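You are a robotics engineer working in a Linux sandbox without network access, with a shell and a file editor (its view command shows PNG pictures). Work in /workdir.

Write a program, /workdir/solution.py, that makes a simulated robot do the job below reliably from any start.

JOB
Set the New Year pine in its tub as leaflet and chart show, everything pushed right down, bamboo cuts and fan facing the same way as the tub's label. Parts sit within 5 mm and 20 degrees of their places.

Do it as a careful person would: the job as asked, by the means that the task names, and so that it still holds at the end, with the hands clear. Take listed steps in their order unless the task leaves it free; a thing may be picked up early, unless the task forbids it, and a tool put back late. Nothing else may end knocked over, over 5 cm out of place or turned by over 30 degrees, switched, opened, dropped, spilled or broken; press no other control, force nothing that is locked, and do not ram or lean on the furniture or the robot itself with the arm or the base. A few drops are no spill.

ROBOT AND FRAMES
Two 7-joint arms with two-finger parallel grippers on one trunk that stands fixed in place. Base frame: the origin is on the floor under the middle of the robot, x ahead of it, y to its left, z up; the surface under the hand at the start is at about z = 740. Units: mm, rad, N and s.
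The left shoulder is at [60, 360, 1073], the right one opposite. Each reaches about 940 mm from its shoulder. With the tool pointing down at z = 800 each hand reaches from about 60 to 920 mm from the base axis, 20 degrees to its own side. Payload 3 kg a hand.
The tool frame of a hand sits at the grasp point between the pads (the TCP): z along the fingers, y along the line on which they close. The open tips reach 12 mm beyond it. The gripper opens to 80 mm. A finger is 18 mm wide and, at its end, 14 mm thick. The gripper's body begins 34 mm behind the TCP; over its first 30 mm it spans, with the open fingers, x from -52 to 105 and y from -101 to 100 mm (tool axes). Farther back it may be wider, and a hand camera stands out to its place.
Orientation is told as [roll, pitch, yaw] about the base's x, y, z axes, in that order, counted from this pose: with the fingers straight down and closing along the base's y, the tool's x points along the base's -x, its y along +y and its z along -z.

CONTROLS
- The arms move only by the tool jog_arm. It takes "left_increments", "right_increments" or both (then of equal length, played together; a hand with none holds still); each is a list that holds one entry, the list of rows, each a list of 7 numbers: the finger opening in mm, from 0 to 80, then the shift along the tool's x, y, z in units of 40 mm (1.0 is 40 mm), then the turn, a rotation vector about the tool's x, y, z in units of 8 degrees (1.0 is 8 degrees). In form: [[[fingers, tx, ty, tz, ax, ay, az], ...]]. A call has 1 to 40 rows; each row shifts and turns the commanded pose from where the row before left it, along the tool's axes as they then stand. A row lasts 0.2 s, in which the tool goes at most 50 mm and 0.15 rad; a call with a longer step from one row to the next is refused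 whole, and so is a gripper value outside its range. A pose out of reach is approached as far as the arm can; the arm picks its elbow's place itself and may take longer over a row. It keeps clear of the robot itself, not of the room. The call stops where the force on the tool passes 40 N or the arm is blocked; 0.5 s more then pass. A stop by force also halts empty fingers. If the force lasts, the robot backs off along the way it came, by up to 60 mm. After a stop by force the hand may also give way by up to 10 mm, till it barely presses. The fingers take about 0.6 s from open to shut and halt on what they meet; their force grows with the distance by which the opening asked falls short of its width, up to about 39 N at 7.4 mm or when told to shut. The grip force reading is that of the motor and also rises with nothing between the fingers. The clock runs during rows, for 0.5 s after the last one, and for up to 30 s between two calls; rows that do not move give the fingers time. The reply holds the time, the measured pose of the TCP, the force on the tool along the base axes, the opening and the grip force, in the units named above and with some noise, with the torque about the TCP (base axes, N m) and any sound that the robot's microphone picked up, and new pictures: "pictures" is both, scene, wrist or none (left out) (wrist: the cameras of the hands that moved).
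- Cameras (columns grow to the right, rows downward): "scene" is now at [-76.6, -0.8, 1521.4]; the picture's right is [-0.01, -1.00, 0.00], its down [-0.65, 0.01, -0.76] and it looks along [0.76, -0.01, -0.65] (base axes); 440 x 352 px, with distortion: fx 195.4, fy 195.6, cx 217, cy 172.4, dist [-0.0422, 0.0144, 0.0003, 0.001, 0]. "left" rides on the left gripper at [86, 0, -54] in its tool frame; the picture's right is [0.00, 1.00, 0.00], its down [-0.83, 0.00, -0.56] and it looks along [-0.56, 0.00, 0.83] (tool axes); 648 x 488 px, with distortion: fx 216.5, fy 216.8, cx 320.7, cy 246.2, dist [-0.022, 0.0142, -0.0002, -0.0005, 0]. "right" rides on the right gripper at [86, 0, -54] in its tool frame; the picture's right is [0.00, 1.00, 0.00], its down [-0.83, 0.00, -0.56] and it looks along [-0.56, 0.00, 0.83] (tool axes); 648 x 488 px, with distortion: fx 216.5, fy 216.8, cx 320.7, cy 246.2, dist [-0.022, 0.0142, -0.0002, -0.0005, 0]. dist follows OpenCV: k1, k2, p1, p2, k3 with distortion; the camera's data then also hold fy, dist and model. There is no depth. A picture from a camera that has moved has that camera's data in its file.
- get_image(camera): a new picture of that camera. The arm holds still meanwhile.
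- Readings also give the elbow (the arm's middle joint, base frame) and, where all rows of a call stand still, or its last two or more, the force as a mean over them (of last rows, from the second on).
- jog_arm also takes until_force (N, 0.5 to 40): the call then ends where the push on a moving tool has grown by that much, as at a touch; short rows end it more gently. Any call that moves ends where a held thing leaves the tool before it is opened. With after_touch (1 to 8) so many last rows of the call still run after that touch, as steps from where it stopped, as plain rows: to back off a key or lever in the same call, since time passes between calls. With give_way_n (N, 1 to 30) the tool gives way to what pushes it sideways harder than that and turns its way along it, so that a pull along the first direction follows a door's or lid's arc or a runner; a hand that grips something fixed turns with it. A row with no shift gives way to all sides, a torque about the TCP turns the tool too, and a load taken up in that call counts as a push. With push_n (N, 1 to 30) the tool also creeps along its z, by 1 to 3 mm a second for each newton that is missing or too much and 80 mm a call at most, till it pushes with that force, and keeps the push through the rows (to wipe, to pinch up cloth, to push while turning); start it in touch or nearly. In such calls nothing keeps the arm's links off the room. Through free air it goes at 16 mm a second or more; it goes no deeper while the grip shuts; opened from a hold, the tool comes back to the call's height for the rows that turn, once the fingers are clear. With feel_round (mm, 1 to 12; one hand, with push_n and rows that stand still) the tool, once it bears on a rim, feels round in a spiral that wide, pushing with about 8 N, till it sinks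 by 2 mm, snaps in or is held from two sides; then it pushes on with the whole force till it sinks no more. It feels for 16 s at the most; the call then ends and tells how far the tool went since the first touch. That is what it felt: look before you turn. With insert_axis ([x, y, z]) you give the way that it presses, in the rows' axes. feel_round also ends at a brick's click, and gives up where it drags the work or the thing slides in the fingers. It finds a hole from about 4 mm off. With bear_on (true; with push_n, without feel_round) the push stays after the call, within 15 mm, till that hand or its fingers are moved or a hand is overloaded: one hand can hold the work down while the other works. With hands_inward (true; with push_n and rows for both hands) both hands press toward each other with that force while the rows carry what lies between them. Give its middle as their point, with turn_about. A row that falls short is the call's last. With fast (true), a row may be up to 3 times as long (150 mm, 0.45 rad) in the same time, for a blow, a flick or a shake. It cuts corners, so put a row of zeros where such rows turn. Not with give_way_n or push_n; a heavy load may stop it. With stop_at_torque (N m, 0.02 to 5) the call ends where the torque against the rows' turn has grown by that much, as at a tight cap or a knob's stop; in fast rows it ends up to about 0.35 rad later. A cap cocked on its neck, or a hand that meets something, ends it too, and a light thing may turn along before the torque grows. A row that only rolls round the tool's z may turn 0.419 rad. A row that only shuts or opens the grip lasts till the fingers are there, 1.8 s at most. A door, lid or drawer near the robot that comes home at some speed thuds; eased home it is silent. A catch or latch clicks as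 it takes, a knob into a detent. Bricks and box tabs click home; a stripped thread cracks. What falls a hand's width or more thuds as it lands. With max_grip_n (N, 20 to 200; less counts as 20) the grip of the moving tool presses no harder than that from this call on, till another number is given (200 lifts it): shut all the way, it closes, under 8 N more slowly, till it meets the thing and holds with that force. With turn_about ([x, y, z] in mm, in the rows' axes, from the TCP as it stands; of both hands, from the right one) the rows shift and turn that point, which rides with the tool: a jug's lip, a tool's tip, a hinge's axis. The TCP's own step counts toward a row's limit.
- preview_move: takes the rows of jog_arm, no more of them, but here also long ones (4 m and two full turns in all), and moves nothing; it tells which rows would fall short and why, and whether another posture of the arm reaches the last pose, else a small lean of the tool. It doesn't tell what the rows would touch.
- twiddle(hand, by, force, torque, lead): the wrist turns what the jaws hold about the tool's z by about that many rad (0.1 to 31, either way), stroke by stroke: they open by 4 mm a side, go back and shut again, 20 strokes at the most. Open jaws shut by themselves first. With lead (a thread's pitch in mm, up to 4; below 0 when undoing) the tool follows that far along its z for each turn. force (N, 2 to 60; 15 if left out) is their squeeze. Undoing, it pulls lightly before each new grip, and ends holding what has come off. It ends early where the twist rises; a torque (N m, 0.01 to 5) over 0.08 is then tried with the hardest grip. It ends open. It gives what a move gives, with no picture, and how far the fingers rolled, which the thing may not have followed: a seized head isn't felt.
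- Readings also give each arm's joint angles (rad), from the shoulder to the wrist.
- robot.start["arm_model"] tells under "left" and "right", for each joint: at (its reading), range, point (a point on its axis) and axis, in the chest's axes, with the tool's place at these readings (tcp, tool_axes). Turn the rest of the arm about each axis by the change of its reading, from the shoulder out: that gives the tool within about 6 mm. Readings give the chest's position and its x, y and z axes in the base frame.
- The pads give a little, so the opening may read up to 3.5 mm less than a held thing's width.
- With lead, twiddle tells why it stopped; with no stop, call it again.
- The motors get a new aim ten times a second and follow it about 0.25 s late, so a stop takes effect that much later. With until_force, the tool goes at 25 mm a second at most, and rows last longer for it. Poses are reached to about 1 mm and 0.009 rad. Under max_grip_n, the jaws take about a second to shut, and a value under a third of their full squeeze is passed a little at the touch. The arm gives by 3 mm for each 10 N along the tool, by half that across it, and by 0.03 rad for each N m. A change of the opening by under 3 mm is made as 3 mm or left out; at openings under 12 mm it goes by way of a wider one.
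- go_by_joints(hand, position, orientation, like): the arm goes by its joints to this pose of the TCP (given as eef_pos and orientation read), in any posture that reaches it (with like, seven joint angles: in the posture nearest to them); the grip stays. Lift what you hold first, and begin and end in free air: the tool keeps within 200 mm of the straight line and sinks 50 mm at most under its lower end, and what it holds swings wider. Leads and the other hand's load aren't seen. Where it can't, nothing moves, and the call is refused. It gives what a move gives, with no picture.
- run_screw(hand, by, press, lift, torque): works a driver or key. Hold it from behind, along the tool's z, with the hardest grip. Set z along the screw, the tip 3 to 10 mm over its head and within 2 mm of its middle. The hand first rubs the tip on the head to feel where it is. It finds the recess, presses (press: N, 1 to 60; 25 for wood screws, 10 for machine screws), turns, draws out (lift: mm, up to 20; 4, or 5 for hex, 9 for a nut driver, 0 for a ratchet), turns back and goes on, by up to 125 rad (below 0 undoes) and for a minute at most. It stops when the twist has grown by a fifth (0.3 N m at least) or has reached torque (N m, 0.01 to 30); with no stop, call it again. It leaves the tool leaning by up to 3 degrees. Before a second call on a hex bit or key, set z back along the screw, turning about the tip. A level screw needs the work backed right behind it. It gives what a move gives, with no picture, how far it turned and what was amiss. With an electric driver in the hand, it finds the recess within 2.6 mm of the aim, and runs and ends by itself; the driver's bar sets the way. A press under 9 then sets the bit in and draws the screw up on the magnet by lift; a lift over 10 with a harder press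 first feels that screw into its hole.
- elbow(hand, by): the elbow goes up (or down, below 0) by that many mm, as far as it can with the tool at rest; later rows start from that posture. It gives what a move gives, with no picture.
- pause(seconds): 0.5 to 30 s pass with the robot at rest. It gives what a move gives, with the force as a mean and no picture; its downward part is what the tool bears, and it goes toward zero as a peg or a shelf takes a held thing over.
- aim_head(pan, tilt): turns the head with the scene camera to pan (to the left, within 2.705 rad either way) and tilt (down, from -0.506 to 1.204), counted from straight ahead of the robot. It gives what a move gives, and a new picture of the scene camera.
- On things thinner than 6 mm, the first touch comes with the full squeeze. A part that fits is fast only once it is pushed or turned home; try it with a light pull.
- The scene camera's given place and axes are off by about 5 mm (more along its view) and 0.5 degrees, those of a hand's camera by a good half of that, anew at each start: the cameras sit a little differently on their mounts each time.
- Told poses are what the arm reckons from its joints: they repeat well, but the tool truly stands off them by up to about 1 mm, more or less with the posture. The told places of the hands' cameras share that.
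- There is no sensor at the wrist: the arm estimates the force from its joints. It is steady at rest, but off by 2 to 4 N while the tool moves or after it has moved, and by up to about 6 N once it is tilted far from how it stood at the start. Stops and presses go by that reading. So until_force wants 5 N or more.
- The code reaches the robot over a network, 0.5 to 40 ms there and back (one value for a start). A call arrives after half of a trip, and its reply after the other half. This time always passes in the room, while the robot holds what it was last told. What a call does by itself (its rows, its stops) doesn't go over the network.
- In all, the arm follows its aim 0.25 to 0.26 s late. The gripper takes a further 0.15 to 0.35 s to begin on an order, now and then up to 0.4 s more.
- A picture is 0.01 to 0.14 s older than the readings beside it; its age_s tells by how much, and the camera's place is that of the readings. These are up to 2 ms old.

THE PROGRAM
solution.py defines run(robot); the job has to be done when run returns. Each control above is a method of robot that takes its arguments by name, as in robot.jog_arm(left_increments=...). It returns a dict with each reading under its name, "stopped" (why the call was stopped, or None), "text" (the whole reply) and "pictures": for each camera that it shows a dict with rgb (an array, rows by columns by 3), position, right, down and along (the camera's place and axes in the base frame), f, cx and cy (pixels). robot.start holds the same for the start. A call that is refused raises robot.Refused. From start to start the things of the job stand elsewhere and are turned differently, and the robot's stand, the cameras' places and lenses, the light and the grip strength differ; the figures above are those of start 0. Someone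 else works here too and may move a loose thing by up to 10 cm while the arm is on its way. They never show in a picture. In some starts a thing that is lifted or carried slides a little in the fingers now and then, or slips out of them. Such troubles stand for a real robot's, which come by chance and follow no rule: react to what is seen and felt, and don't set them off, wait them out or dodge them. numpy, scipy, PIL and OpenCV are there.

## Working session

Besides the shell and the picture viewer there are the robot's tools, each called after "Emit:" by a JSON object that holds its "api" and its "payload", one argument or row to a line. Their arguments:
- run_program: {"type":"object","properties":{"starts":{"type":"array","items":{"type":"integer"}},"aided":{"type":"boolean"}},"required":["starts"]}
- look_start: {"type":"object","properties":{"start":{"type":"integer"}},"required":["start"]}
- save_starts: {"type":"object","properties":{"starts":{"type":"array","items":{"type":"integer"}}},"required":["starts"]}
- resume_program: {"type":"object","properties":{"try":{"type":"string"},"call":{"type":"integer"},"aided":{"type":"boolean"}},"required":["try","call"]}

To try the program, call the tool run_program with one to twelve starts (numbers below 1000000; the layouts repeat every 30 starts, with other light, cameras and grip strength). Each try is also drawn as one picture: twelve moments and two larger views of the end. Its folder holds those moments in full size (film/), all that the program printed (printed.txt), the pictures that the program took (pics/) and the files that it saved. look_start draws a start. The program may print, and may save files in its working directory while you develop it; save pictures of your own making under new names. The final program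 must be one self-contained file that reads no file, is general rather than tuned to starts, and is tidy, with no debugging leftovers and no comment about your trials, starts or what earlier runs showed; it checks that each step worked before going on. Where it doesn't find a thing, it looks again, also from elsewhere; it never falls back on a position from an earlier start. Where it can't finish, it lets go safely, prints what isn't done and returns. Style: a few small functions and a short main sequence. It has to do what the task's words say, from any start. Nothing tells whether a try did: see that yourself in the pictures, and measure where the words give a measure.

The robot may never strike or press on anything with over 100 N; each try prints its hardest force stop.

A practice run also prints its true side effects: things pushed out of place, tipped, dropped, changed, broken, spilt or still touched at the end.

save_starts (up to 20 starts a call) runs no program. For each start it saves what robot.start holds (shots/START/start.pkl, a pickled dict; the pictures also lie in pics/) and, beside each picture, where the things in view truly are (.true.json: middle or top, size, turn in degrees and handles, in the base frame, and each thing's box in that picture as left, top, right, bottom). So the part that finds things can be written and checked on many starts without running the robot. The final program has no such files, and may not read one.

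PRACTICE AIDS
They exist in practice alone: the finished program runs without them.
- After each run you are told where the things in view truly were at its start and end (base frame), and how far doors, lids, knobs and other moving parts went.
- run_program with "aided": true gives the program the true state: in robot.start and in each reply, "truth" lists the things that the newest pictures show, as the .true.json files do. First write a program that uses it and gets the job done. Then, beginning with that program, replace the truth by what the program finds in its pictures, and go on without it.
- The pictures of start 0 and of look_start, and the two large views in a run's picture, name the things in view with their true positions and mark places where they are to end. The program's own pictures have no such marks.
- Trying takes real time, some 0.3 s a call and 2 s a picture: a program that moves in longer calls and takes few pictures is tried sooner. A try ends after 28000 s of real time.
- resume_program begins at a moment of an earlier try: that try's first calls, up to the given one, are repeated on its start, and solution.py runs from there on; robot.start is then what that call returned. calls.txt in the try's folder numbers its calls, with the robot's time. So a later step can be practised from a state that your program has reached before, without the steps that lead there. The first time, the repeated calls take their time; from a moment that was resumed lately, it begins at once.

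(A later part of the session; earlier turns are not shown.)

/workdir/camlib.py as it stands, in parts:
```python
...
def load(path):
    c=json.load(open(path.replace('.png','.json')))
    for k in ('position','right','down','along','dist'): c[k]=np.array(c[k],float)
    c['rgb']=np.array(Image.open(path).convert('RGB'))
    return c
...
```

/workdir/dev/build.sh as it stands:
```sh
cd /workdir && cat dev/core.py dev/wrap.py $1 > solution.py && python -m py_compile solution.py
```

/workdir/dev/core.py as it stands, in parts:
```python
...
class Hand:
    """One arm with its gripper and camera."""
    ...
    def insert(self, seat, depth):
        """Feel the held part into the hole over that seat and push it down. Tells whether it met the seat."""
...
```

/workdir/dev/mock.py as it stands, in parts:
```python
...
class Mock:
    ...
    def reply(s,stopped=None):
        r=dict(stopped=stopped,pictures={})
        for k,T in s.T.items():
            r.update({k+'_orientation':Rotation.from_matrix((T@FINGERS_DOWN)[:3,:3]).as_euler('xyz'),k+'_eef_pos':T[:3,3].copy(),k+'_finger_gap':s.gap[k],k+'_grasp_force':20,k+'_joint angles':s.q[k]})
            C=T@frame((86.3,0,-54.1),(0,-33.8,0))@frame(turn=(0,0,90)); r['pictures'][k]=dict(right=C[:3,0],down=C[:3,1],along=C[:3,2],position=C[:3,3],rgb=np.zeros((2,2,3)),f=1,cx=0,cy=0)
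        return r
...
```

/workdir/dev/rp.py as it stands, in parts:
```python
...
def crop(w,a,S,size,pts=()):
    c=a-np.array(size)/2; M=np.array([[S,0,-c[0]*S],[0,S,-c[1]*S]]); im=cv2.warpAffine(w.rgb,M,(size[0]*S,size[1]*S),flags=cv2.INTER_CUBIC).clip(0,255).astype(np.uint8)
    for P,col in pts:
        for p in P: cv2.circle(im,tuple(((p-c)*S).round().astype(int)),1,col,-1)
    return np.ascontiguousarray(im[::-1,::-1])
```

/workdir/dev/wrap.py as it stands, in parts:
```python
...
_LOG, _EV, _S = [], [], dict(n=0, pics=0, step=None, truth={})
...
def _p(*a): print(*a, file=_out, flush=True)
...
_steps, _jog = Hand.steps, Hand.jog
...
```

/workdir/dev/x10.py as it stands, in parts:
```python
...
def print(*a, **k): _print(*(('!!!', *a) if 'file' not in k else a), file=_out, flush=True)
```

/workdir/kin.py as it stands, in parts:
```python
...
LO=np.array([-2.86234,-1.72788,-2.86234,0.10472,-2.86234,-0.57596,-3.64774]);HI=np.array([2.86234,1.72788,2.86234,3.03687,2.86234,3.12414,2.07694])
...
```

Emit:
{"api": "run_program", "payload": {
  "starts": [20,21,22,23,24,25,26,27,28,29],
  "aided": false
}}

```text
start 20: the program ran to its end; ended at 2216 s after 1303 calls; force stops 0; side effects: none; picture: runs/041_start20/film.png
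truly, at the start (base frame, mm): straw tub middle [733.0, 31.0, 790.0], turned -120.0 degrees; tall bamboo middle [770.0, 360.0, 898.0], turned -90.0 degrees; medium bamboo middle [770.0, 200.0, 873.0], turned -90.0 degrees; short bamboo middle [770.0, 280.0, 850.0], turned -90.0 degrees; pine sprig middle [772.0, -198.0, 851.0], turned -90.0 degrees; pine sprig middle [770.0, -358.0, 851.0], turned -90.0 degrees; gold fan middle [629.0, 220.0, 815.0], turned -90.0 degrees; plum blossom sprig middle [770.0, -280.0, 839.0], turned -90.0 degrees; red berry sprig middle [630.0, -220.0, 829.0], turned -90.0 degrees; purple rosette middle [630.0, -320.0, 796.0], turned -90.0 degrees
truly, at the end (base frame, mm): straw tub middle [733.0, 31.0, 790.0], turned -120.0 degrees; tall bamboo middle [773.0, 8.0, 940.0], turned -122.0 degrees; medium bamboo middle [754.0, 41.0, 915.0], turned -116.0 degrees; short bamboo middle [735.0, 9.0, 892.0], turned -120.0 degrees; pine sprig middle [722.0, -31.0, 892.0], turned -110.0 degrees; pine sprig middle [779.0, 71.0, 892.0], turned -133.0 degrees; gold fan middle [719.0, 39.0, 857.0], turned -120.0 degrees; plum blossom sprig middle [738.0, 90.0, 882.0], turned -121.0 degrees; red berry sprig middle [683.0, -1.0, 871.0], turned -112.0 degrees; purple rosette middle [684.0, 58.0, 838.0], turned -129.0 degrees
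The plum blossom sprig needs another try: it did not go into its hole.
The plum blossom sprig needs another try: it did not go into its hole.
The plum blossom sprig needs another try: it did not go into its hole.
The plum blossom sprig needs another try: it did not go into its hole.
The plum blossom sprig needs another try: it did not go into its hole.
The New Year pine is set up.

start 21: the program ran to its end; ended at 703 s after 467 calls; force stops 0; side effects: none; picture: runs/041_start21/film.png
truly, at the start (base frame, mm): straw tub middle [763.0, 18.0, 790.0], turned -56.0 degrees; tall bamboo middle [770.0, 360.0, 898.0], turned -90.0 degrees; medium bamboo middle [770.0, 200.0, 873.0], turned -90.0 degrees; short bamboo middle [770.0, 280.0, 850.0], turned -90.0 degrees; pine sprig middle [772.0, -199.0, 851.0], turned -90.0 degrees; pine sprig middle [770.0, -358.0, 851.0], turned -90.0 degrees; gold fan middle [629.0, 220.0, 815.0], turned -90.0 degrees; plum blossom sprig middle [770.0, -280.0, 839.0], turned -90.0 degrees; red berry sprig middle [630.0, -220.0, 829.0], turned -90.0 degrees; purple rosette middle [630.0, -320.0, 796.0], turned -90.0 degrees
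truly, at the end (base frame, mm): straw tub middle [763.0, 18.0, 790.0], turned -56.0 degrees; tall bamboo middle [801.0, 44.0, 940.0], turned -54.0 degrees; medium bamboo middle [763.0, 41.0, 915.0], turned -56.0 degrees; short bamboo middle [783.0, 9.0, 892.0], turned -56.0 degrees; pine sprig middle [813.0, -19.0, 892.0], turned -46.0 degrees; pine sprig middle [746.0, 78.0, 892.0], turned -62.0 degrees; gold fan middle [751.0, 9.0, 857.0], turned -56.0 degrees; plum blossom sprig middle [711.0, 46.0, 881.0], turned -49.0 degrees; red berry sprig middle [770.0, -40.0, 871.0], turned -48.0 degrees; purple rosette middle [717.0, -14.0, 838.0], turned -66.0 degrees
The New Year pine is set up.

start 22: the program ran to its end; ended at 701 s after 467 calls; force stops 0; side effects: none; picture: runs/041_start22/film.png
truly, at the start (base frame, mm): straw tub middle [713.0, -42.0, 790.0], turned -98.0 degrees; tall bamboo middle [770.0, 360.0, 898.0], turned -90.0 degrees; medium bamboo middle [770.0, 200.0, 873.0], turned -90.0 degrees; short bamboo middle [770.0, 280.0, 850.0], turned -90.0 degrees; pine sprig middle [772.0, -198.0, 851.0], turned -90.0 degrees; pine sprig middle [770.0, -358.0, 851.0], turned -90.0 degrees; gold fan middle [629.0, 220.0, 815.0], turned -90.0 degrees; plum blossom sprig middle [770.0, -280.0, 839.0], turned -90.0 degrees; red berry sprig middle [630.0, -220.0, 829.0], turned -90.0 degrees; purple rosette middle [630.0, -320.0, 796.0], turned -90.0 degrees
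truly, at the end (base frame, mm): straw tub middle [713.0, -42.0, 790.0], turned -98.0 degrees; tall bamboo middle [758.0, -48.0, 940.0], turned -98.0 degrees; medium bamboo middle [727.0, -25.0, 915.0], turned -100.0 degrees; short bamboo middle [721.0, -62.0, 892.0], turned -98.0 degrees; pine sprig middle [721.0, -106.0, 893.0], turned -88.0 degrees; pine sprig middle [738.0, 13.0, 893.0], turned -104.0 degrees; gold fan middle [698.0, -40.0, 857.0], turned -98.0 degrees; plum blossom sprig middle [692.0, 12.0, 881.0], turned -91.0 degrees; red berry sprig middle [678.0, -89.0, 871.0], turned -90.0 degrees; purple rosette middle [657.0, -34.0, 838.0], turned -107.0 degrees
The New Year pine is set up.

start 23: the program ran to its end; ended at 708 s after 467 calls; force stops 0; side effects: none; picture: runs/041_start23/film.png
truly, at the start (base frame, mm): straw tub middle [741.0, -35.0, 790.0], turned -99.0 degrees; tall bamboo middle [770.0, 360.0, 898.0], turned -90.0 degrees; medium bamboo middle [770.0, 200.0, 873.0], turned -90.0 degrees; short bamboo middle [770.0, 280.0, 850.0], turned -90.0 degrees; pine sprig middle [772.0, -199.0, 851.0], turned -90.0 degrees; pine sprig middle [770.0, -358.0, 851.0], turned -90.0 degrees; gold fan middle [629.0, 220.0, 815.0], turned -90.0 degrees; plum blossom sprig middle [770.0, -280.0, 839.0], turned -90.0 degrees; red berry sprig middle [630.0, -220.0, 829.0], turned -90.0 degrees; purple rosette middle [630.0, -320.0, 796.0], turned -90.0 degrees
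truly, at the end (base frame, mm): straw tub middle [741.0, -35.0, 790.0], turned -99.0 degrees; tall bamboo middle [786.0, -42.0, 940.0], turned -100.0 degrees; medium bamboo middle [755.0, -18.0, 915.0], turned -99.0 degrees; short bamboo middle [750.0, -55.0, 892.0], turned -99.0 degrees; pine sprig middle [751.0, -97.0, 892.0], turned -89.0 degrees; pine sprig middle [769.0, 20.0, 892.0], turned -106.0 degrees; gold fan middle [724.0, -32.0, 857.0], turned -100.0 degrees; plum blossom sprig middle [721.0, 20.0, 881.0], turned -92.0 degrees; red berry sprig middle [704.0, -82.0, 871.0], turned -91.0 degrees; purple rosette middle [685.0, -25.0, 838.0], turned -109.0 degrees
The New Year pine is set up.

start 24: the program ran to its end; ended at 724 s after 467 calls; force stops 0; side effects: none; picture: runs/041_start24/film.png
truly, at the start (base frame, mm): straw tub middle [715.0, -17.0, 790.0], turned -124.0 degrees; tall bamboo middle [770.0, 360.0, 898.0], turned -90.0 degrees; medium bamboo middle [770.0, 200.0, 873.0], turned -90.0 degrees; short bamboo middle [770.0, 280.0, 850.0], turned -90.0 degrees; pine sprig middle [772.0, -199.0, 851.0], turned -90.0 degrees; pine sprig middle [770.0, -358.0, 851.0], turned -90.0 degrees; gold fan middle [629.0, 220.0, 815.0], turned -90.0 degrees; plum blossom sprig middle [770.0, -280.0, 839.0], turned -90.0 degrees; red berry sprig middle [630.0, -220.0, 829.0], turned -90.0 degrees; purple rosette middle [630.0, -320.0, 796.0], turned -90.0 degrees
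truly, at the end (base frame, mm): straw tub middle [715.0, -17.0, 790.0], turned -124.0 degrees; tall bamboo middle [752.0, -43.0, 940.0], turned -125.0 degrees; medium bamboo middle [735.0, -8.0, 915.0], turned -124.0 degrees; short bamboo middle [714.0, -39.0, 892.0], turned -126.0 degrees; pine sprig middle [694.0, -78.0, 893.0], turned -115.0 degrees; pine sprig middle [763.0, 20.0, 892.0], turned -131.0 degrees; gold fan middle [703.0, -8.0, 857.0], turned -124.0 degrees; plum blossom sprig middle [720.0, 41.0, 882.0], turned -117.0 degrees; red berry sprig middle [662.0, -46.0, 871.0], turned -116.0 degrees; purple rosette middle [667.0, 14.0, 838.0], turned -134.0 degrees
The New Year pine is set up.

start 25: the program ran to its end; ended at 735 s after 467 calls; force stops 0; side effects: none; picture: runs/041_start25/film.png
truly, at the start (base frame, mm): straw tub middle [748.0, -33.0, 790.0], turned -123.0 degrees; tall bamboo middle [770.0, 360.0, 898.0], turned -90.0 degrees; medium bamboo middle [770.0, 200.0, 873.0], turned -90.0 degrees; short bamboo middle [770.0, 280.0, 850.0], turned -90.0 degrees; pine sprig middle [772.0, -199.0, 851.0], turned -90.0 degrees; pine sprig middle [770.0, -358.0, 851.0], turned -90.0 degrees; gold fan middle [629.0, 220.0, 815.0], turned -90.0 degrees; plum blossom sprig middle [770.0, -280.0, 839.0], turned -90.0 degrees; red berry sprig middle [630.0, -220.0, 829.0], turned -90.0 degrees; purple rosette middle [630.0, -320.0, 796.0], turned -90.0 degrees
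truly, at the end (base frame, mm): straw tub middle [748.0, -33.0, 790.0], turned -123.0 degrees; tall bamboo middle [787.0, -58.0, 940.0], turned -122.0 degrees; medium bamboo middle [768.0, -23.0, 915.0], turned -123.0 degrees; short bamboo middle [747.0, -55.0, 892.0], turned -125.0 degrees; pine sprig middle [731.0, -95.0, 893.0], turned -113.0 degrees; pine sprig middle [796.0, 8.0, 893.0], turned -130.0 degrees; gold fan middle [735.0, -24.0, 857.0], turned -123.0 degrees; plum blossom sprig middle [752.0, 25.0, 881.0], turned -116.0 degrees; red berry sprig middle [696.0, -61.0, 871.0], turned -115.0 degrees; purple rosette middle [700.0, -2.0, 838.0], turned -133.0 degrees
The New Year pine is set up.

start 26: the program ran to its end; ended at 722 s after 468 calls; force stops 0; side effects: none; picture: runs/041_start26/film.png
truly, at the start (base frame, mm): straw tub middle [734.0, 4.0, 790.0], turned -115.0 degrees; tall bamboo middle [770.0, 360.0, 898.0], turned -90.0 degrees; medium bamboo middle [770.0, 200.0, 873.0], turned -90.0 degrees; short bamboo middle [770.0, 280.0, 850.0], turned -90.0 degrees; pine sprig middle [772.0, -198.0, 851.0], turned -90.0 degrees; pine sprig middle [770.0, -358.0, 851.0], turned -90.0 degrees; gold fan middle [629.0, 220.0, 815.0], turned -90.0 degrees; plum blossom sprig middle [770.0, -280.0, 839.0], turned -90.0 degrees; red berry sprig middle [630.0, -220.0, 829.0], turned -90.0 degrees; purple rosette middle [630.0, -320.0, 796.0], turned -90.0 degrees
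truly, at the end (base frame, mm): straw tub middle [734.0, 4.0, 790.0], turned -115.0 degrees; tall bamboo middle [776.0, -14.0, 940.0], turned -116.0 degrees; medium bamboo middle [753.0, 17.0, 915.0], turned -115.0 degrees; short bamboo middle [737.0, -17.0, 892.0], turned -115.0 degrees; pine sprig middle [728.0, -58.0, 892.0], turned -106.0 degrees; pine sprig middle [776.0, 47.0, 893.0], turned -116.0 degrees; gold fan middle [721.0, 10.0, 857.0], turned -115.0 degrees; plum blossom sprig middle [731.0, 64.0, 881.0], turned -108.0 degrees; red berry sprig middle [686.0, -31.0, 871.0], turned -107.0 degrees; purple rosette middle [683.0, 29.0, 838.0], turned -124.0 degrees
The New Year pine is set up.

start 27: the program ran to its end; ended at 706 s after 467 calls; force stops 0; side effects: none; picture: runs/041_start27/film.png
truly, at the start (base frame, mm): straw tub middle [759.0, 13.0, 790.0], turned -58.0 degrees; tall bamboo middle [770.0, 360.0, 898.0], turned -90.0 degrees; medium bamboo middle [770.0, 200.0, 873.0], turned -90.0 degrees; short bamboo middle [770.0, 280.0, 850.0], turned -90.0 degrees; pine sprig middle [772.0, -199.0, 851.0], turned -90.0 degrees; pine sprig middle [770.0, -358.0, 851.0], turned -90.0 degrees; gold fan middle [629.0, 220.0, 815.0], turned -90.0 degrees; plum blossom sprig middle [770.0, -280.0, 839.0], turned -90.0 degrees; red berry sprig middle [630.0, -220.0, 829.0], turned -90.0 degrees; purple rosette middle [630.0, -320.0, 796.0], turned -90.0 degrees
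truly, at the end (base frame, mm): straw tub middle [759.0, 13.0, 790.0], turned -58.0 degrees; tall bamboo middle [798.0, 38.0, 940.0], turned -57.0 degrees; medium bamboo middle [759.0, 36.0, 915.0], turned -59.0 degrees; short bamboo middle [779.0, 4.0, 892.0], turned -58.0 degrees; pine sprig middle [807.0, -27.0, 892.0], turned -48.0 degrees; pine sprig middle [741.0, 74.0, 893.0], turned -64.0 degrees; gold fan middle [745.0, 5.0, 857.0], turned -59.0 degrees; plum blossom sprig middle [710.0, 43.0, 882.0], turned -51.0 degrees; red berry sprig middle [764.0, -47.0, 871.0], turned -50.0 degrees; purple rosette middle [711.0, -17.0, 838.0], turned -68.0 degrees
The New Year pine is set up.

start 28: the program ran to its end; ended at 594 s after 434 calls; force stops 0; side effects: none; picture: runs/041_start28/film.png
truly, at the start (base frame, mm): straw tub middle [726.0, 15.0, 790.0], turned -80.0 degrees; tall bamboo middle [770.0, 360.0, 898.0], turned -90.0 degrees; medium bamboo middle [770.0, 200.0, 873.0], turned -90.0 degrees; short bamboo middle [770.0, 280.0, 850.0], turned -90.0 degrees; pine sprig middle [772.0, -199.0, 851.0], turned -90.0 degrees; pine sprig middle [770.0, -358.0, 851.0], turned -90.0 degrees; gold fan middle [629.0, 220.0, 815.0], turned -90.0 degrees; plum blossom sprig middle [770.0, -280.0, 839.0], turned -90.0 degrees; red berry sprig middle [630.0, -220.0, 829.0], turned -90.0 degrees; purple rosette middle [630.0, -320.0, 796.0], turned -90.0 degrees
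truly, at the end (base frame, mm): straw tub middle [726.0, 15.0, 790.0], turned -80.0 degrees; tall bamboo middle [771.0, 23.0, 940.0], turned -81.0 degrees; medium bamboo middle [770.0, 200.0, 873.0], turned -90.0 degrees; short bamboo middle [815.0, 140.0, 755.0], turned -5.0 degrees; pine sprig middle [772.0, -199.0, 851.0], turned -90.0 degrees; pine sprig middle [770.0, -358.0, 851.0], turned -90.0 degrees; gold fan middle [629.0, 220.0, 815.0], turned -90.0 degrees; plum blossom sprig middle [770.0, -280.0, 839.0], turned -90.0 degrees; red berry sprig middle [630.0, -220.0, 829.0], turned -90.0 degrees; purple rosette middle [630.0, -320.0, 796.0], turned -90.0 degrees
The short bamboo needs another try: it slipped out of the fingers.
The short bamboo needs another try: there is no room to grip it where it lies.
The short bamboo needs another try: there is no room to grip it where it lies.
The short bamboo needs another try: there is no room to grip it where it lies.
The short bamboo needs another try: there is no room to grip it where it lies.
The short bamboo needs another try: there is no room to grip it where it lies.
Stopped: no try with the short bamboo worked. Not planted: short bamboo, medium bamboo, pine sprig, gold fan, purple rosette, red berry sprig, plum blossom sprig.

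start 29: the program ran to its end; ended at 702 s after 467 calls; force stops 0; side effects: none; picture: runs/041_start29/film.png
truly, at the start (base frame, mm): straw tub middle [732.0, -46.0, 790.0], turned -90.0 degrees; tall bamboo middle [770.0, 360.0, 898.0], turned -90.0 degrees; medium bamboo middle [770.0, 200.0, 873.0], turned -90.0 degrees; short bamboo middle [770.0, 280.0, 850.0], turned -90.0 degrees; pine sprig middle [772.0, -199.0, 851.0], turned -90.0 degrees; pine sprig middle [770.0, -358.0, 851.0], turned -90.0 degrees; gold fan middle [629.0, 220.0, 815.0], turned -90.0 degrees; plum blossom sprig middle [770.0, -280.0, 839.0], turned -90.0 degrees; red berry sprig middle [630.0, -220.0, 829.0], turned -90.0 degrees; purple rosette middle [630.0, -320.0, 796.0], turned -90.0 degrees
truly, at the end (base frame, mm): straw tub middle [732.0, -46.0, 790.0], turned -90.0 degrees; tall bamboo middle [778.0, -45.0, 940.0], turned -91.0 degrees; medium bamboo middle [743.0, -27.0, 915.0], turned -89.0 degrees; short bamboo middle [744.0, -64.0, 892.0], turned -92.0 degrees; pine sprig middle [751.0, -107.0, 893.0], turned -80.0 degrees; pine sprig middle [748.0, 12.0, 893.0], turned -99.0 degrees; gold fan middle [717.0, -45.0, 857.0], turned -90.0 degrees; plum blossom sprig middle [703.0, 7.0, 881.0], turned -83.0 degrees; red berry sprig middle [706.0, -97.0, 872.0], turned -82.0 degrees; purple rosette middle [676.0, -47.0, 838.0], turned -99.0 degrees
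The New Year pine is set up.
```

```bash
cd /workdir; ls runs/041_start20 ; ls runs/041_start20/pics | wc -l; sed -n '425,475p' runs/041_start20/calls.txt | cut -c1-160
```

```text
calls.txt
film
film.png
pics
printed.txt
solution.py
776
425 654.5 s jog_arm
426 654.5 s get_image
427 656.5 s jog_arm
428 656.5 s get_image
429 658.4 s jog_arm
430 658.5 s get_image
431 659.6 s jog_arm
432 660.9 s jog_arm
433 663.0 s jog_arm
434 663.1 s get_image
435 665.2 s jog_arm
436 665.2 s get_image
437 666.6 s jog_arm
438 668.8 s jog_arm
439 668.8 s get_image
440 670.4 s jog_arm
441 671.5 s jog_arm
442 671.6 s get_image
443 676.2 s jog_arm
444 676.2 s get_image
445 679.9 s jog_arm
446 680.0 s get_image
447 682.5 s jog_arm
448 684.6 s go_by_joints
449 686.3 s jog_arm
450 687.8 s jog_arm
451 687.9 s get_image
452 690.2 s jog_arm
453 690.3 s get_image
454 694.6 s jog_arm
455 694.6 s get_image
456 698.4 s jog_arm
457 698.4 s get_image
458 701.0 s jog_arm
459 702.9 s go_by_joints
460 704.5 s jog_arm
461 706.2 s jog_arm
462 707.5 s go_by_joints
463 710.4 s jog_arm
464 710.5 s get_image
465 712.4 s jog_arm
466 712.4 s get_image
467 714.4 s jog_arm
468 714.4 s get_image
469 717.1 s jog_arm
470 718.8 s go_by_joints
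471 725.3 s jog_arm
472 725.4 s get_image
473 730.0 s jog_arm
474 730.0 s get_image
475 733.8 s jog_arm
```

View /workdir/runs/041_start28/film.png

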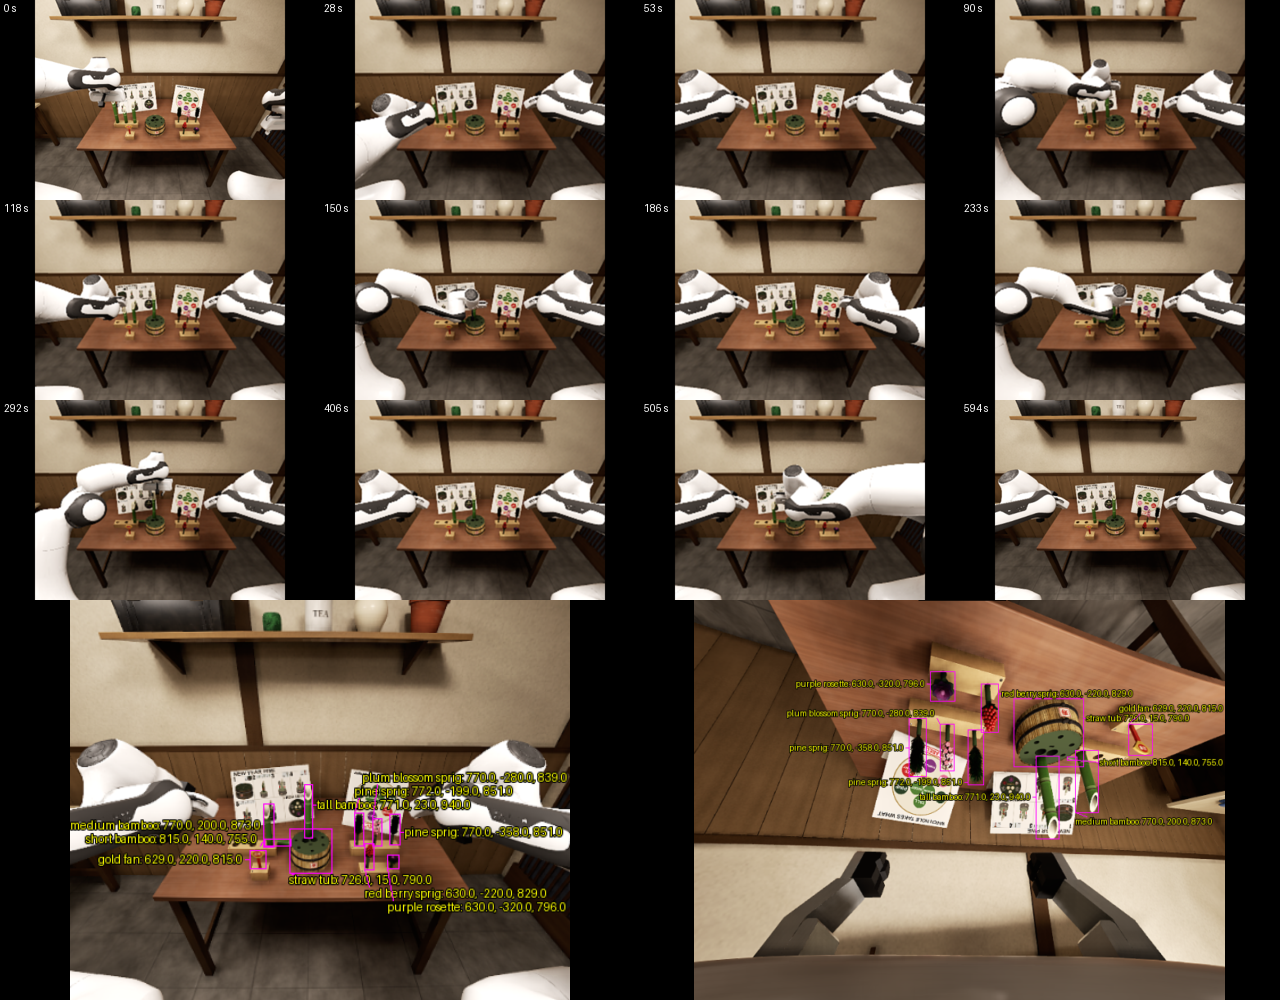

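```bash
cd /workdir && python - <<'E'
import glob,json
from PIL import Image
def pic(run,n):
    calls=[l.split() for l in open(run+'/calls.txt')]
    k=sum(1 for c in calls if c[0].isdigit() and int(c[0])<=n and c[-1]=='get_image')
    F=sorted(glob.glob(f"{run}/pics/*.png"),key=lambda f:int(f.split('/')[-1].split('_')[0]))[2:]
    return F[k]
fs=[pic('runs/041_start20',453),pic('runs/041_start20',472),pic('runs/041_start25',453),pic('runs/041_start24',453)]
W=Image.new('RGB',(1500,1200))
for k,f in enumerate(fs):
    print(f,json.load(open(f[:-3]+'json'))['position'])
    W.paste(Image.open(f).rotate(180).crop((250,130,500,330)).resize((750,600),Image.BICUBIC),(750*(k%2),600*(k//2)))
W.save('/tmp/a.png')
E
```

```text
runs/041_start20/pics/503_right.png [465.8, 178.7, 1044.2]
runs/041_start20/pics/523_right.png [459.3, 179.1, 1045.8]
runs/041_start25/pics/501_right.png [605.5, 129.6, 1045.6]
runs/041_start24/pics/501_right.png [577.3, 149.4, 1046.9]
```

View /tmp/a.png

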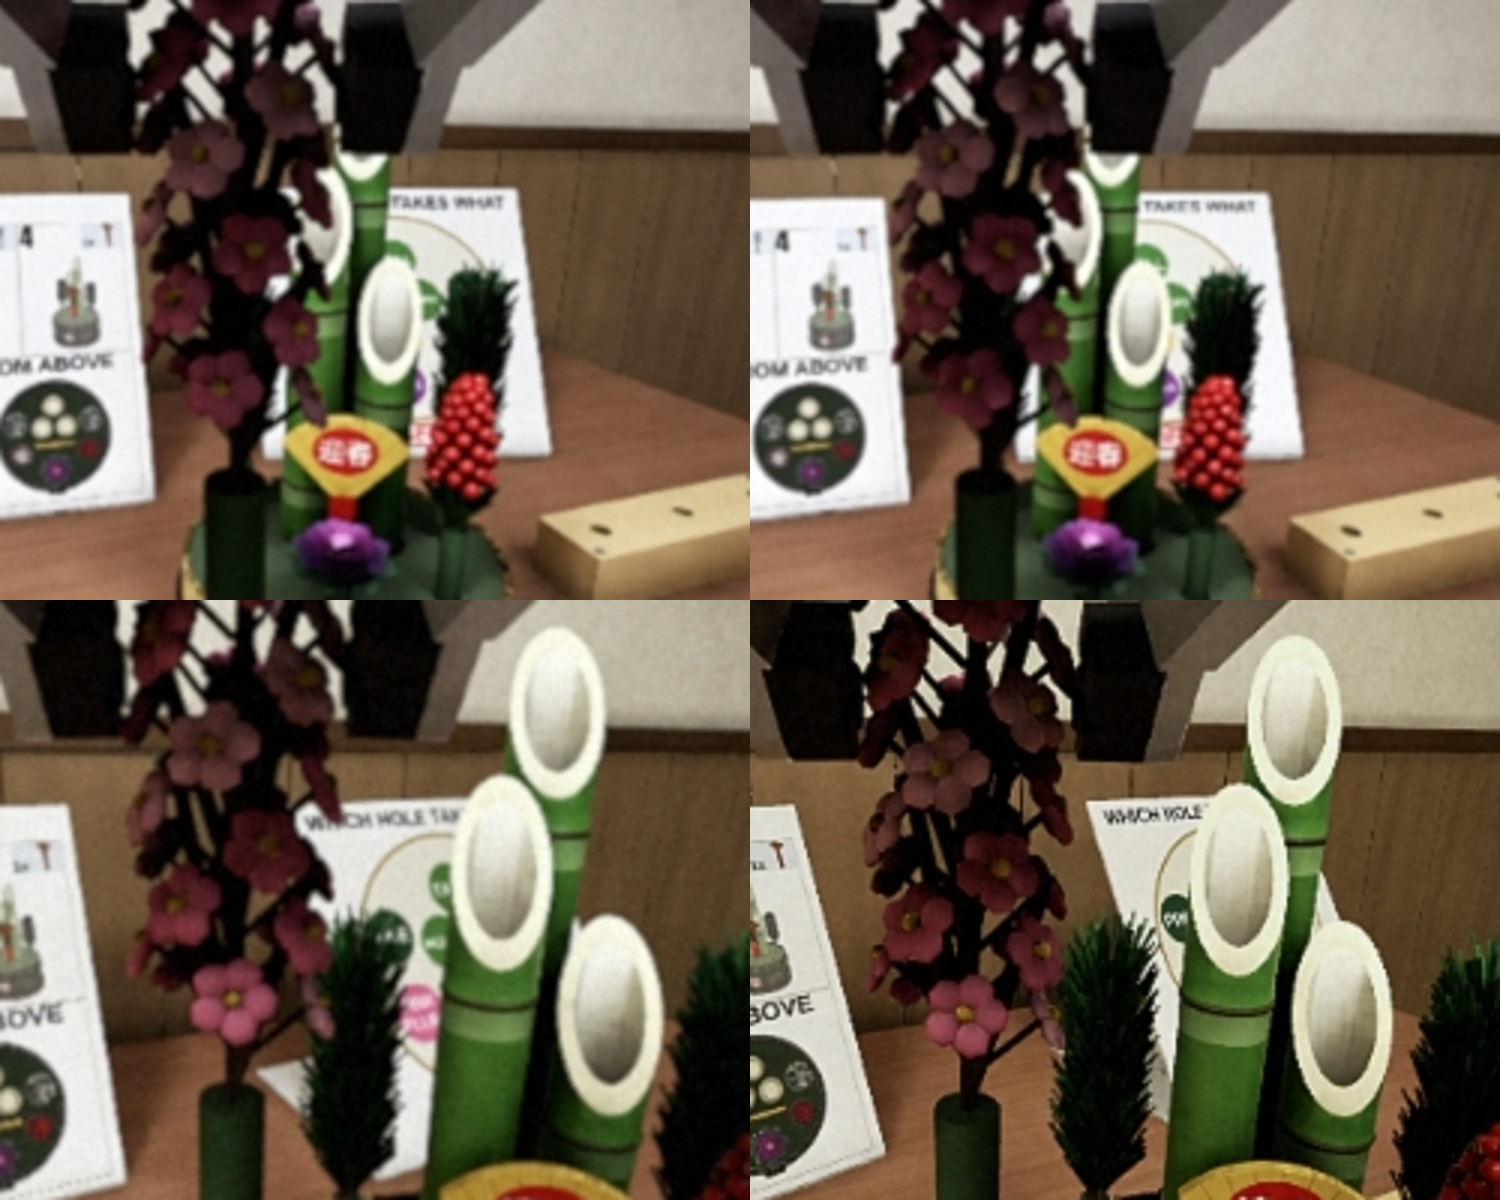

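```bash
cd /workdir && cat > dev/x13.py <<'E'

# ---- practice only: tell why the arm falls short
TRIES = 2
_read13 = Hand.read
def _r13(self, reply):
    _S['text'] = reply.get('text'); return _read13(self, reply)
Hand.read = _r13
_look13 = Hand.look
def _l13(self, *way):
    v = _look13(self, *way)
    if way and norm((self.pose - way[-1])[:3, 3]) > 8:
        _p('TEXT', _S['text'])
        rows = [[float(x) for x in (self.opening, *s)] for s in _steps(self, way[-1:], 40)]
        _p('PREVIEW', self.robot.preview_move(**{self.side + '_increments': [rows]})['text'])
    return v
Hand.look = _l13
E
sh dev/build.sh dev/x13.py; sed -n 1,60p dev/m4.py
```

```text
from mock import *
import geo
from geo import cyl,box,part,fingers,BODY
NAME={0:'tall',1:'short',2:'medium',3:'pineR',4:'pineL',5:'pineL',6:'fan',7:'rosette',8:'berry',9:'plum'}
HOME={0:(770,360),1:(770,280),2:(770,200),3:(771,-199),4:(770,-359),6:(630,220),7:(630,-320),8:(630,-220),9:(770,-280)}
def cloud(n):
    G=np.stack(np.meshgrid(np.arange(-34,35,2.),np.arange(-34,35,2.),np.arange(0,301,5.)),-1).reshape(-1,3); d=part(G,n,0,0,0); return G[(d<=0.01)&(d>-1.2)][::3]
CL={n:cloud(n) for n in set(NAME.values())}
def clear(k,tub,step=None):
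    tr=run_step(k,tub,step); TI=inv(upright((*tub[:2],0),tub[2])); n=NAME[k]; R={}
    planted={}
    for j in range(k):
        planted[STEPS[j].hole]=NAME[j]; planted.pop(STEPS[j].source,None)
    planted.pop(STEPS[k].source,None)
    for name,side,T,q,gap,held in tr[::2]:
        H=placed(T,np.vstack([BODY[::2],fingers(gap)[::7]])); sets=[('hand',H)]
        if held is not None and 'insert' not in name: sets.append(('part',placed(T@held,CL[n])))
        for what,P in sets:
            Q=placed(TI,P); D={}
            for j,h in HOME.items():
                if j>k: D['home '+NAME[j]]=part(P,NAME[j],*h,748).min()
            for hole,m in planted.items(): D[m]=part(Q,m,*HOLES[hole][:2],790).min()
            if what=='hand' or 'pick' not in name:
                D['tub']=cyl(Q,0,0,90,740,840).min(); D['table']=box(P,[517,-600,700],[1100,600,740]).min()
                D['holders']=min(box(P,lo,hi).min() for lo,hi in (([745,165,740],[795,395,782]),([745,-395,740],[795,-165,782]),([605,195,740],[655,245,782]),([605,-350,740],[655,-190,782])))
            if what=='hand' and held is None and side==STEPS[k].side:
                own=part(Q,n,*HOLES[STEPS[k].hole][:2],790) if 'pick' not in name and 'find' not in name else part(Q,n,*HOLES['rosette'][:2],790) if k==5 else part(P,n,*HOME[k],748)
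                if gap>STEPS[k].part.width+5: D['own']=own.min()
            for o,d in D.items():
                key=(name,what,o)
                if d<R.get(key,99): R[key]=d
    return R
if __name__=='__main__':
    exec(sys.argv[2] if len(sys.argv)>2 else '')
    TT=[(x,y,w) for x,y in ((692,-48),(692,45),(770,-48),(770,45)) for w in (-35,35)]
    for k in eval(sys.argv[1]):
        W={}
        for t in TT:
            for key,d in clear(k,t).items():
                if d<W.get(key,(99,))[0]: W[key]=(d,t)
        print(k,NAME[k],np.array(sorted(margin(run_step(k,t))[0] for t in TUBS)[:4]))
        for key,(d,t) in sorted(W.items(),key=lambda x:x[1][0])[:6]:
            if d<14: print('    ',round(d,1),*key,t)
```

Emit:
{"api": "run_program", "payload": {
  "starts": [20],
  "aided": true
}}

```text
start 20: the program ran to its end; ended at 818 s after 532 calls; force stops 0; side effects: none; picture: runs/042_start20/film.png
truly, at the start (base frame, mm): straw tub middle [733.0, 31.0, 790.0], turned -120.0 degrees; tall bamboo middle [770.0, 360.0, 898.0], turned -90.0 degrees; medium bamboo middle [770.0, 200.0, 873.0], turned -90.0 degrees; short bamboo middle [770.0, 280.0, 850.0], turned -90.0 degrees; pine sprig middle [772.0, -198.0, 851.0], turned -90.0 degrees; pine sprig middle [770.0, -358.0, 851.0], turned -90.0 degrees; gold fan middle [629.0, 220.0, 815.0], turned -90.0 degrees; plum blossom sprig middle [770.0, -280.0, 839.0], turned -90.0 degrees; red berry sprig middle [630.0, -220.0, 829.0], turned -90.0 degrees; purple rosette middle [630.0, -320.0, 796.0], turned -90.0 degrees
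truly, at the end (base frame, mm): straw tub middle [733.0, 31.0, 790.0], turned -120.0 degrees; tall bamboo middle [774.0, 8.0, 940.0], turned -122.0 degrees; medium bamboo middle [752.0, 41.0, 915.0], turned -119.0 degrees; short bamboo middle [734.0, 8.0, 892.0], turned -120.0 degrees; pine sprig middle [720.0, -32.0, 893.0], turned -109.0 degrees; pine sprig middle [781.0, 71.0, 892.0], turned -126.0 degrees; gold fan middle [719.0, 40.0, 857.0], turned -120.0 degrees; plum blossom sprig middle [770.0, -280.0, 840.0], turned -100.0 degrees; red berry sprig middle [683.0, -1.0, 871.0], turned -112.0 degrees; purple rosette middle [684.0, 58.0, 838.0], turned -129.0 degrees
The plum blossom sprig needs another try: it did not go into its hole.
The plum blossom sprig needs another try: it slid in the fingers.
Stopped: no try with the plum blossom sprig worked. Not planted: plum blossom sprig.
```

```bash
cd /workdir && cp dev/core.py solution.py; awk '/===== 9/{f=1} f' runs/042_start20/dev.txt | head -60 | cut -c1-260; grep -n SHORT runs/042_start20/dev.txt | head -3 | cut -c1-200; python - <<'E'
import sys; sys.path.insert(0,'/workdir')
from kin import LO,HI; print(LO,HI)
E
```

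```text
===== 9 plum blossom sprig right 655.0
    431 resemblance 0.49 
    431 spot_part [ 771.   -280.    748.47] 
    437 fit_shaft foot [ 771.46 -280.7   748.47] lean [-0.14  0.2 ] yaw 0.0 | mid-true [ 1.23 -0.39  0.97] tilt 0 yaw 0.0 [1. 1.] 
    441 hold at [ 768.96 -280.73  908.87] gap 34.2 on part [ -2.1   -0.58 160.41] 
    443 pull_out slide 1 
    443 pick foot off [ 0.52  0.43 -0.4 ] lean [-0.13 -0.01] gap 34.2 
    449 fit_shaft foot [ 544.44 -148.93  771.76] lean [10.15 -0.18] yaw -5.0 | mid-true [-0.36 -0.21  1.81] tilt 10 yaw -10.0 [1.   0.84] 
    449 fit_shaft foot [ 544.47 -148.93  771.51] lean [10.09 -0.17] yaw -5.0 | mid-true [-0.42 -0.2   1.58] tilt 10 yaw -10.0 [1.   0.83] 
    449 fit_shaft foot [ 530.25 -148.37  727.42] lean [12.52 -0.32] yaw -5.1 | mid-true [-10.76   0.12 -43.29] tilt 10 yaw -10.0 [0.16 0.15] 
    450 measure foot off [-0.29  0.6   1.72] lean [ 0.11 -0.14] gap 33.8 
    452 presence 0.58 
    453 SHORT right [-119.94   -7.02   -2.27] [ 681.3   153.98 1059.75] [0.398, 0.511, 0.66, 1.607, -1.105, 1.175, 1.768]
TEXT clock: 695.9
left_eef_pos: [470.2, 329.6, 1170.0]
left_orientation: [0.002, -0.609, -0.258]
left_wrist_force: [-0.6, -0.6, -0.4]
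left_torque: [-0.06, -0.35, 0.1]
left_finger_gap: 28.5
left_grasp_force: 0.1
left_joint angles: [0.101, -0.787, -0.049, 2.73, 0.141, 0.604, -0.293]
left_elbow: [-105.0, 380.9, 1353.8]
right_eef_pos: [561.0, 147.7, 1056.6]
right_orientation: [-0.008, -0.702, -0.306]
right_wrist_force: [-0.6, -0.4, -1.1]
right_torque: [-0.06, -0.28, 0.07]
right_finger_gap: 33.8
right_grasp_force: 20.2
right_joint angles: [0.398, 0.511, 0.66, 1.607, -1.105, 1.175, 1.768]
right_elbow: [235.9, -231.0, 1317.0]
right hand out of reach, approached as far as the arm can: row 8 (row 8: the arm would meet the other arm; short by 7.0 mm and 0.0 rad)
right joints allow a turn about the tool's z of: [0.349, -5.411]
chest position: [-0.0, -0.3, 1073.0]
chest axes: [[1.0, 0.0001, 0.0], [-0.0001, 1.0, 0.0001], [0.0, -0.0001, 1.0]]
head pan, tilt: [-0.063, 0.806]
PREVIEW every row is in reach
    455 fit_tub [ 1.27 -0.99  0.47  0.17] [0.] 1 holes 
    455 fit_tub [ 1.27 -0.99  0.47  0.17] [0.] 1 holes 
    461 fit_shaft foot [ 545.3  -150.71  769.42] lean [9.59 0.14] yaw -5.0 | mid-true [-0.39 -0.49  0.63] tilt 10 yaw -13.0 [1.   0.89] 
    461 fit_shaft foot [ 545.37 -150.72  769.18] lean [9.52 0.14] yaw -5.0 | mid-true [-0.43 -0.49  0.41] tilt 10 yaw -13.0 [1.   0.88] 
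    461 fit_shaft foot [ 541.37 -150.78  746.33] lean [9.48 0.14] yaw -5.0 | mid-true [ -4.49  -0.55 -22.44] tilt 10 yaw -13.0 [0.49 0.41] 
    462 measure foot off [0.93 0.32 1.  ] lean [-0.17 -0.04] gap 33.6 
    472 resemblance 0.71 
    472 resemblance 0.74 
    472 resemblance 0.72 
    472 resemblance 0.60 
    472 resemblance 0.60 
    472 resemblance 0.64 
    472 resemblance 0.47 
    472 resemblance 0.44 
    472 spot_tub [ 1.   -1.    0.47  0.  ] (3.3s)
    472 refind_tub REFIND 
    473 SHORT right [-123.82   -6.49   -0.6 ] [ 680.99  154.26 1060.47] [-1.335, -0.724, 2.025, 1.691, -0.007, 0.798, 1.216]
TEXT clock: 730.8
left_eef_pos: [469.9, 329.8, 1169.9]
left_orientation: [0.002, -0.614, -0.262]
left_wrist_force: [1.0, 0.8, 0.2]
left_torque: [0.01, -0.08, -0.15]
left_finger_gap: 28.5
left_grasp_force: 0.0
52:    119 SHORT left [-0.9 -3.7  0.3] [ 470.  330. 1120.] [-0.684, -0.85, 0.555, 2.735, 1.243, 1.002, -1.503]
228:    453 SHORT right [-119.94   -7.02   -2.27] [ 681.3   153.98 1059.75] [0.398, 0.511, 0.66, 1.607, -1.105, 1.175, 1.768]
268:    473 SHORT right [-123.82   -6.49   -0.6 ] [ 680.99  154.26 1060.47] [-1.335, -0.724, 2.025, 1.691, -0.007, 0.798, 1.216]
[-2.86234 -1.72788 -2.86234  0.10472 -2.86234 -0.57596 -3.64774] [2.86234 1.72788 2.86234 3.03687 2.86234 3.12414 2.07694]
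```

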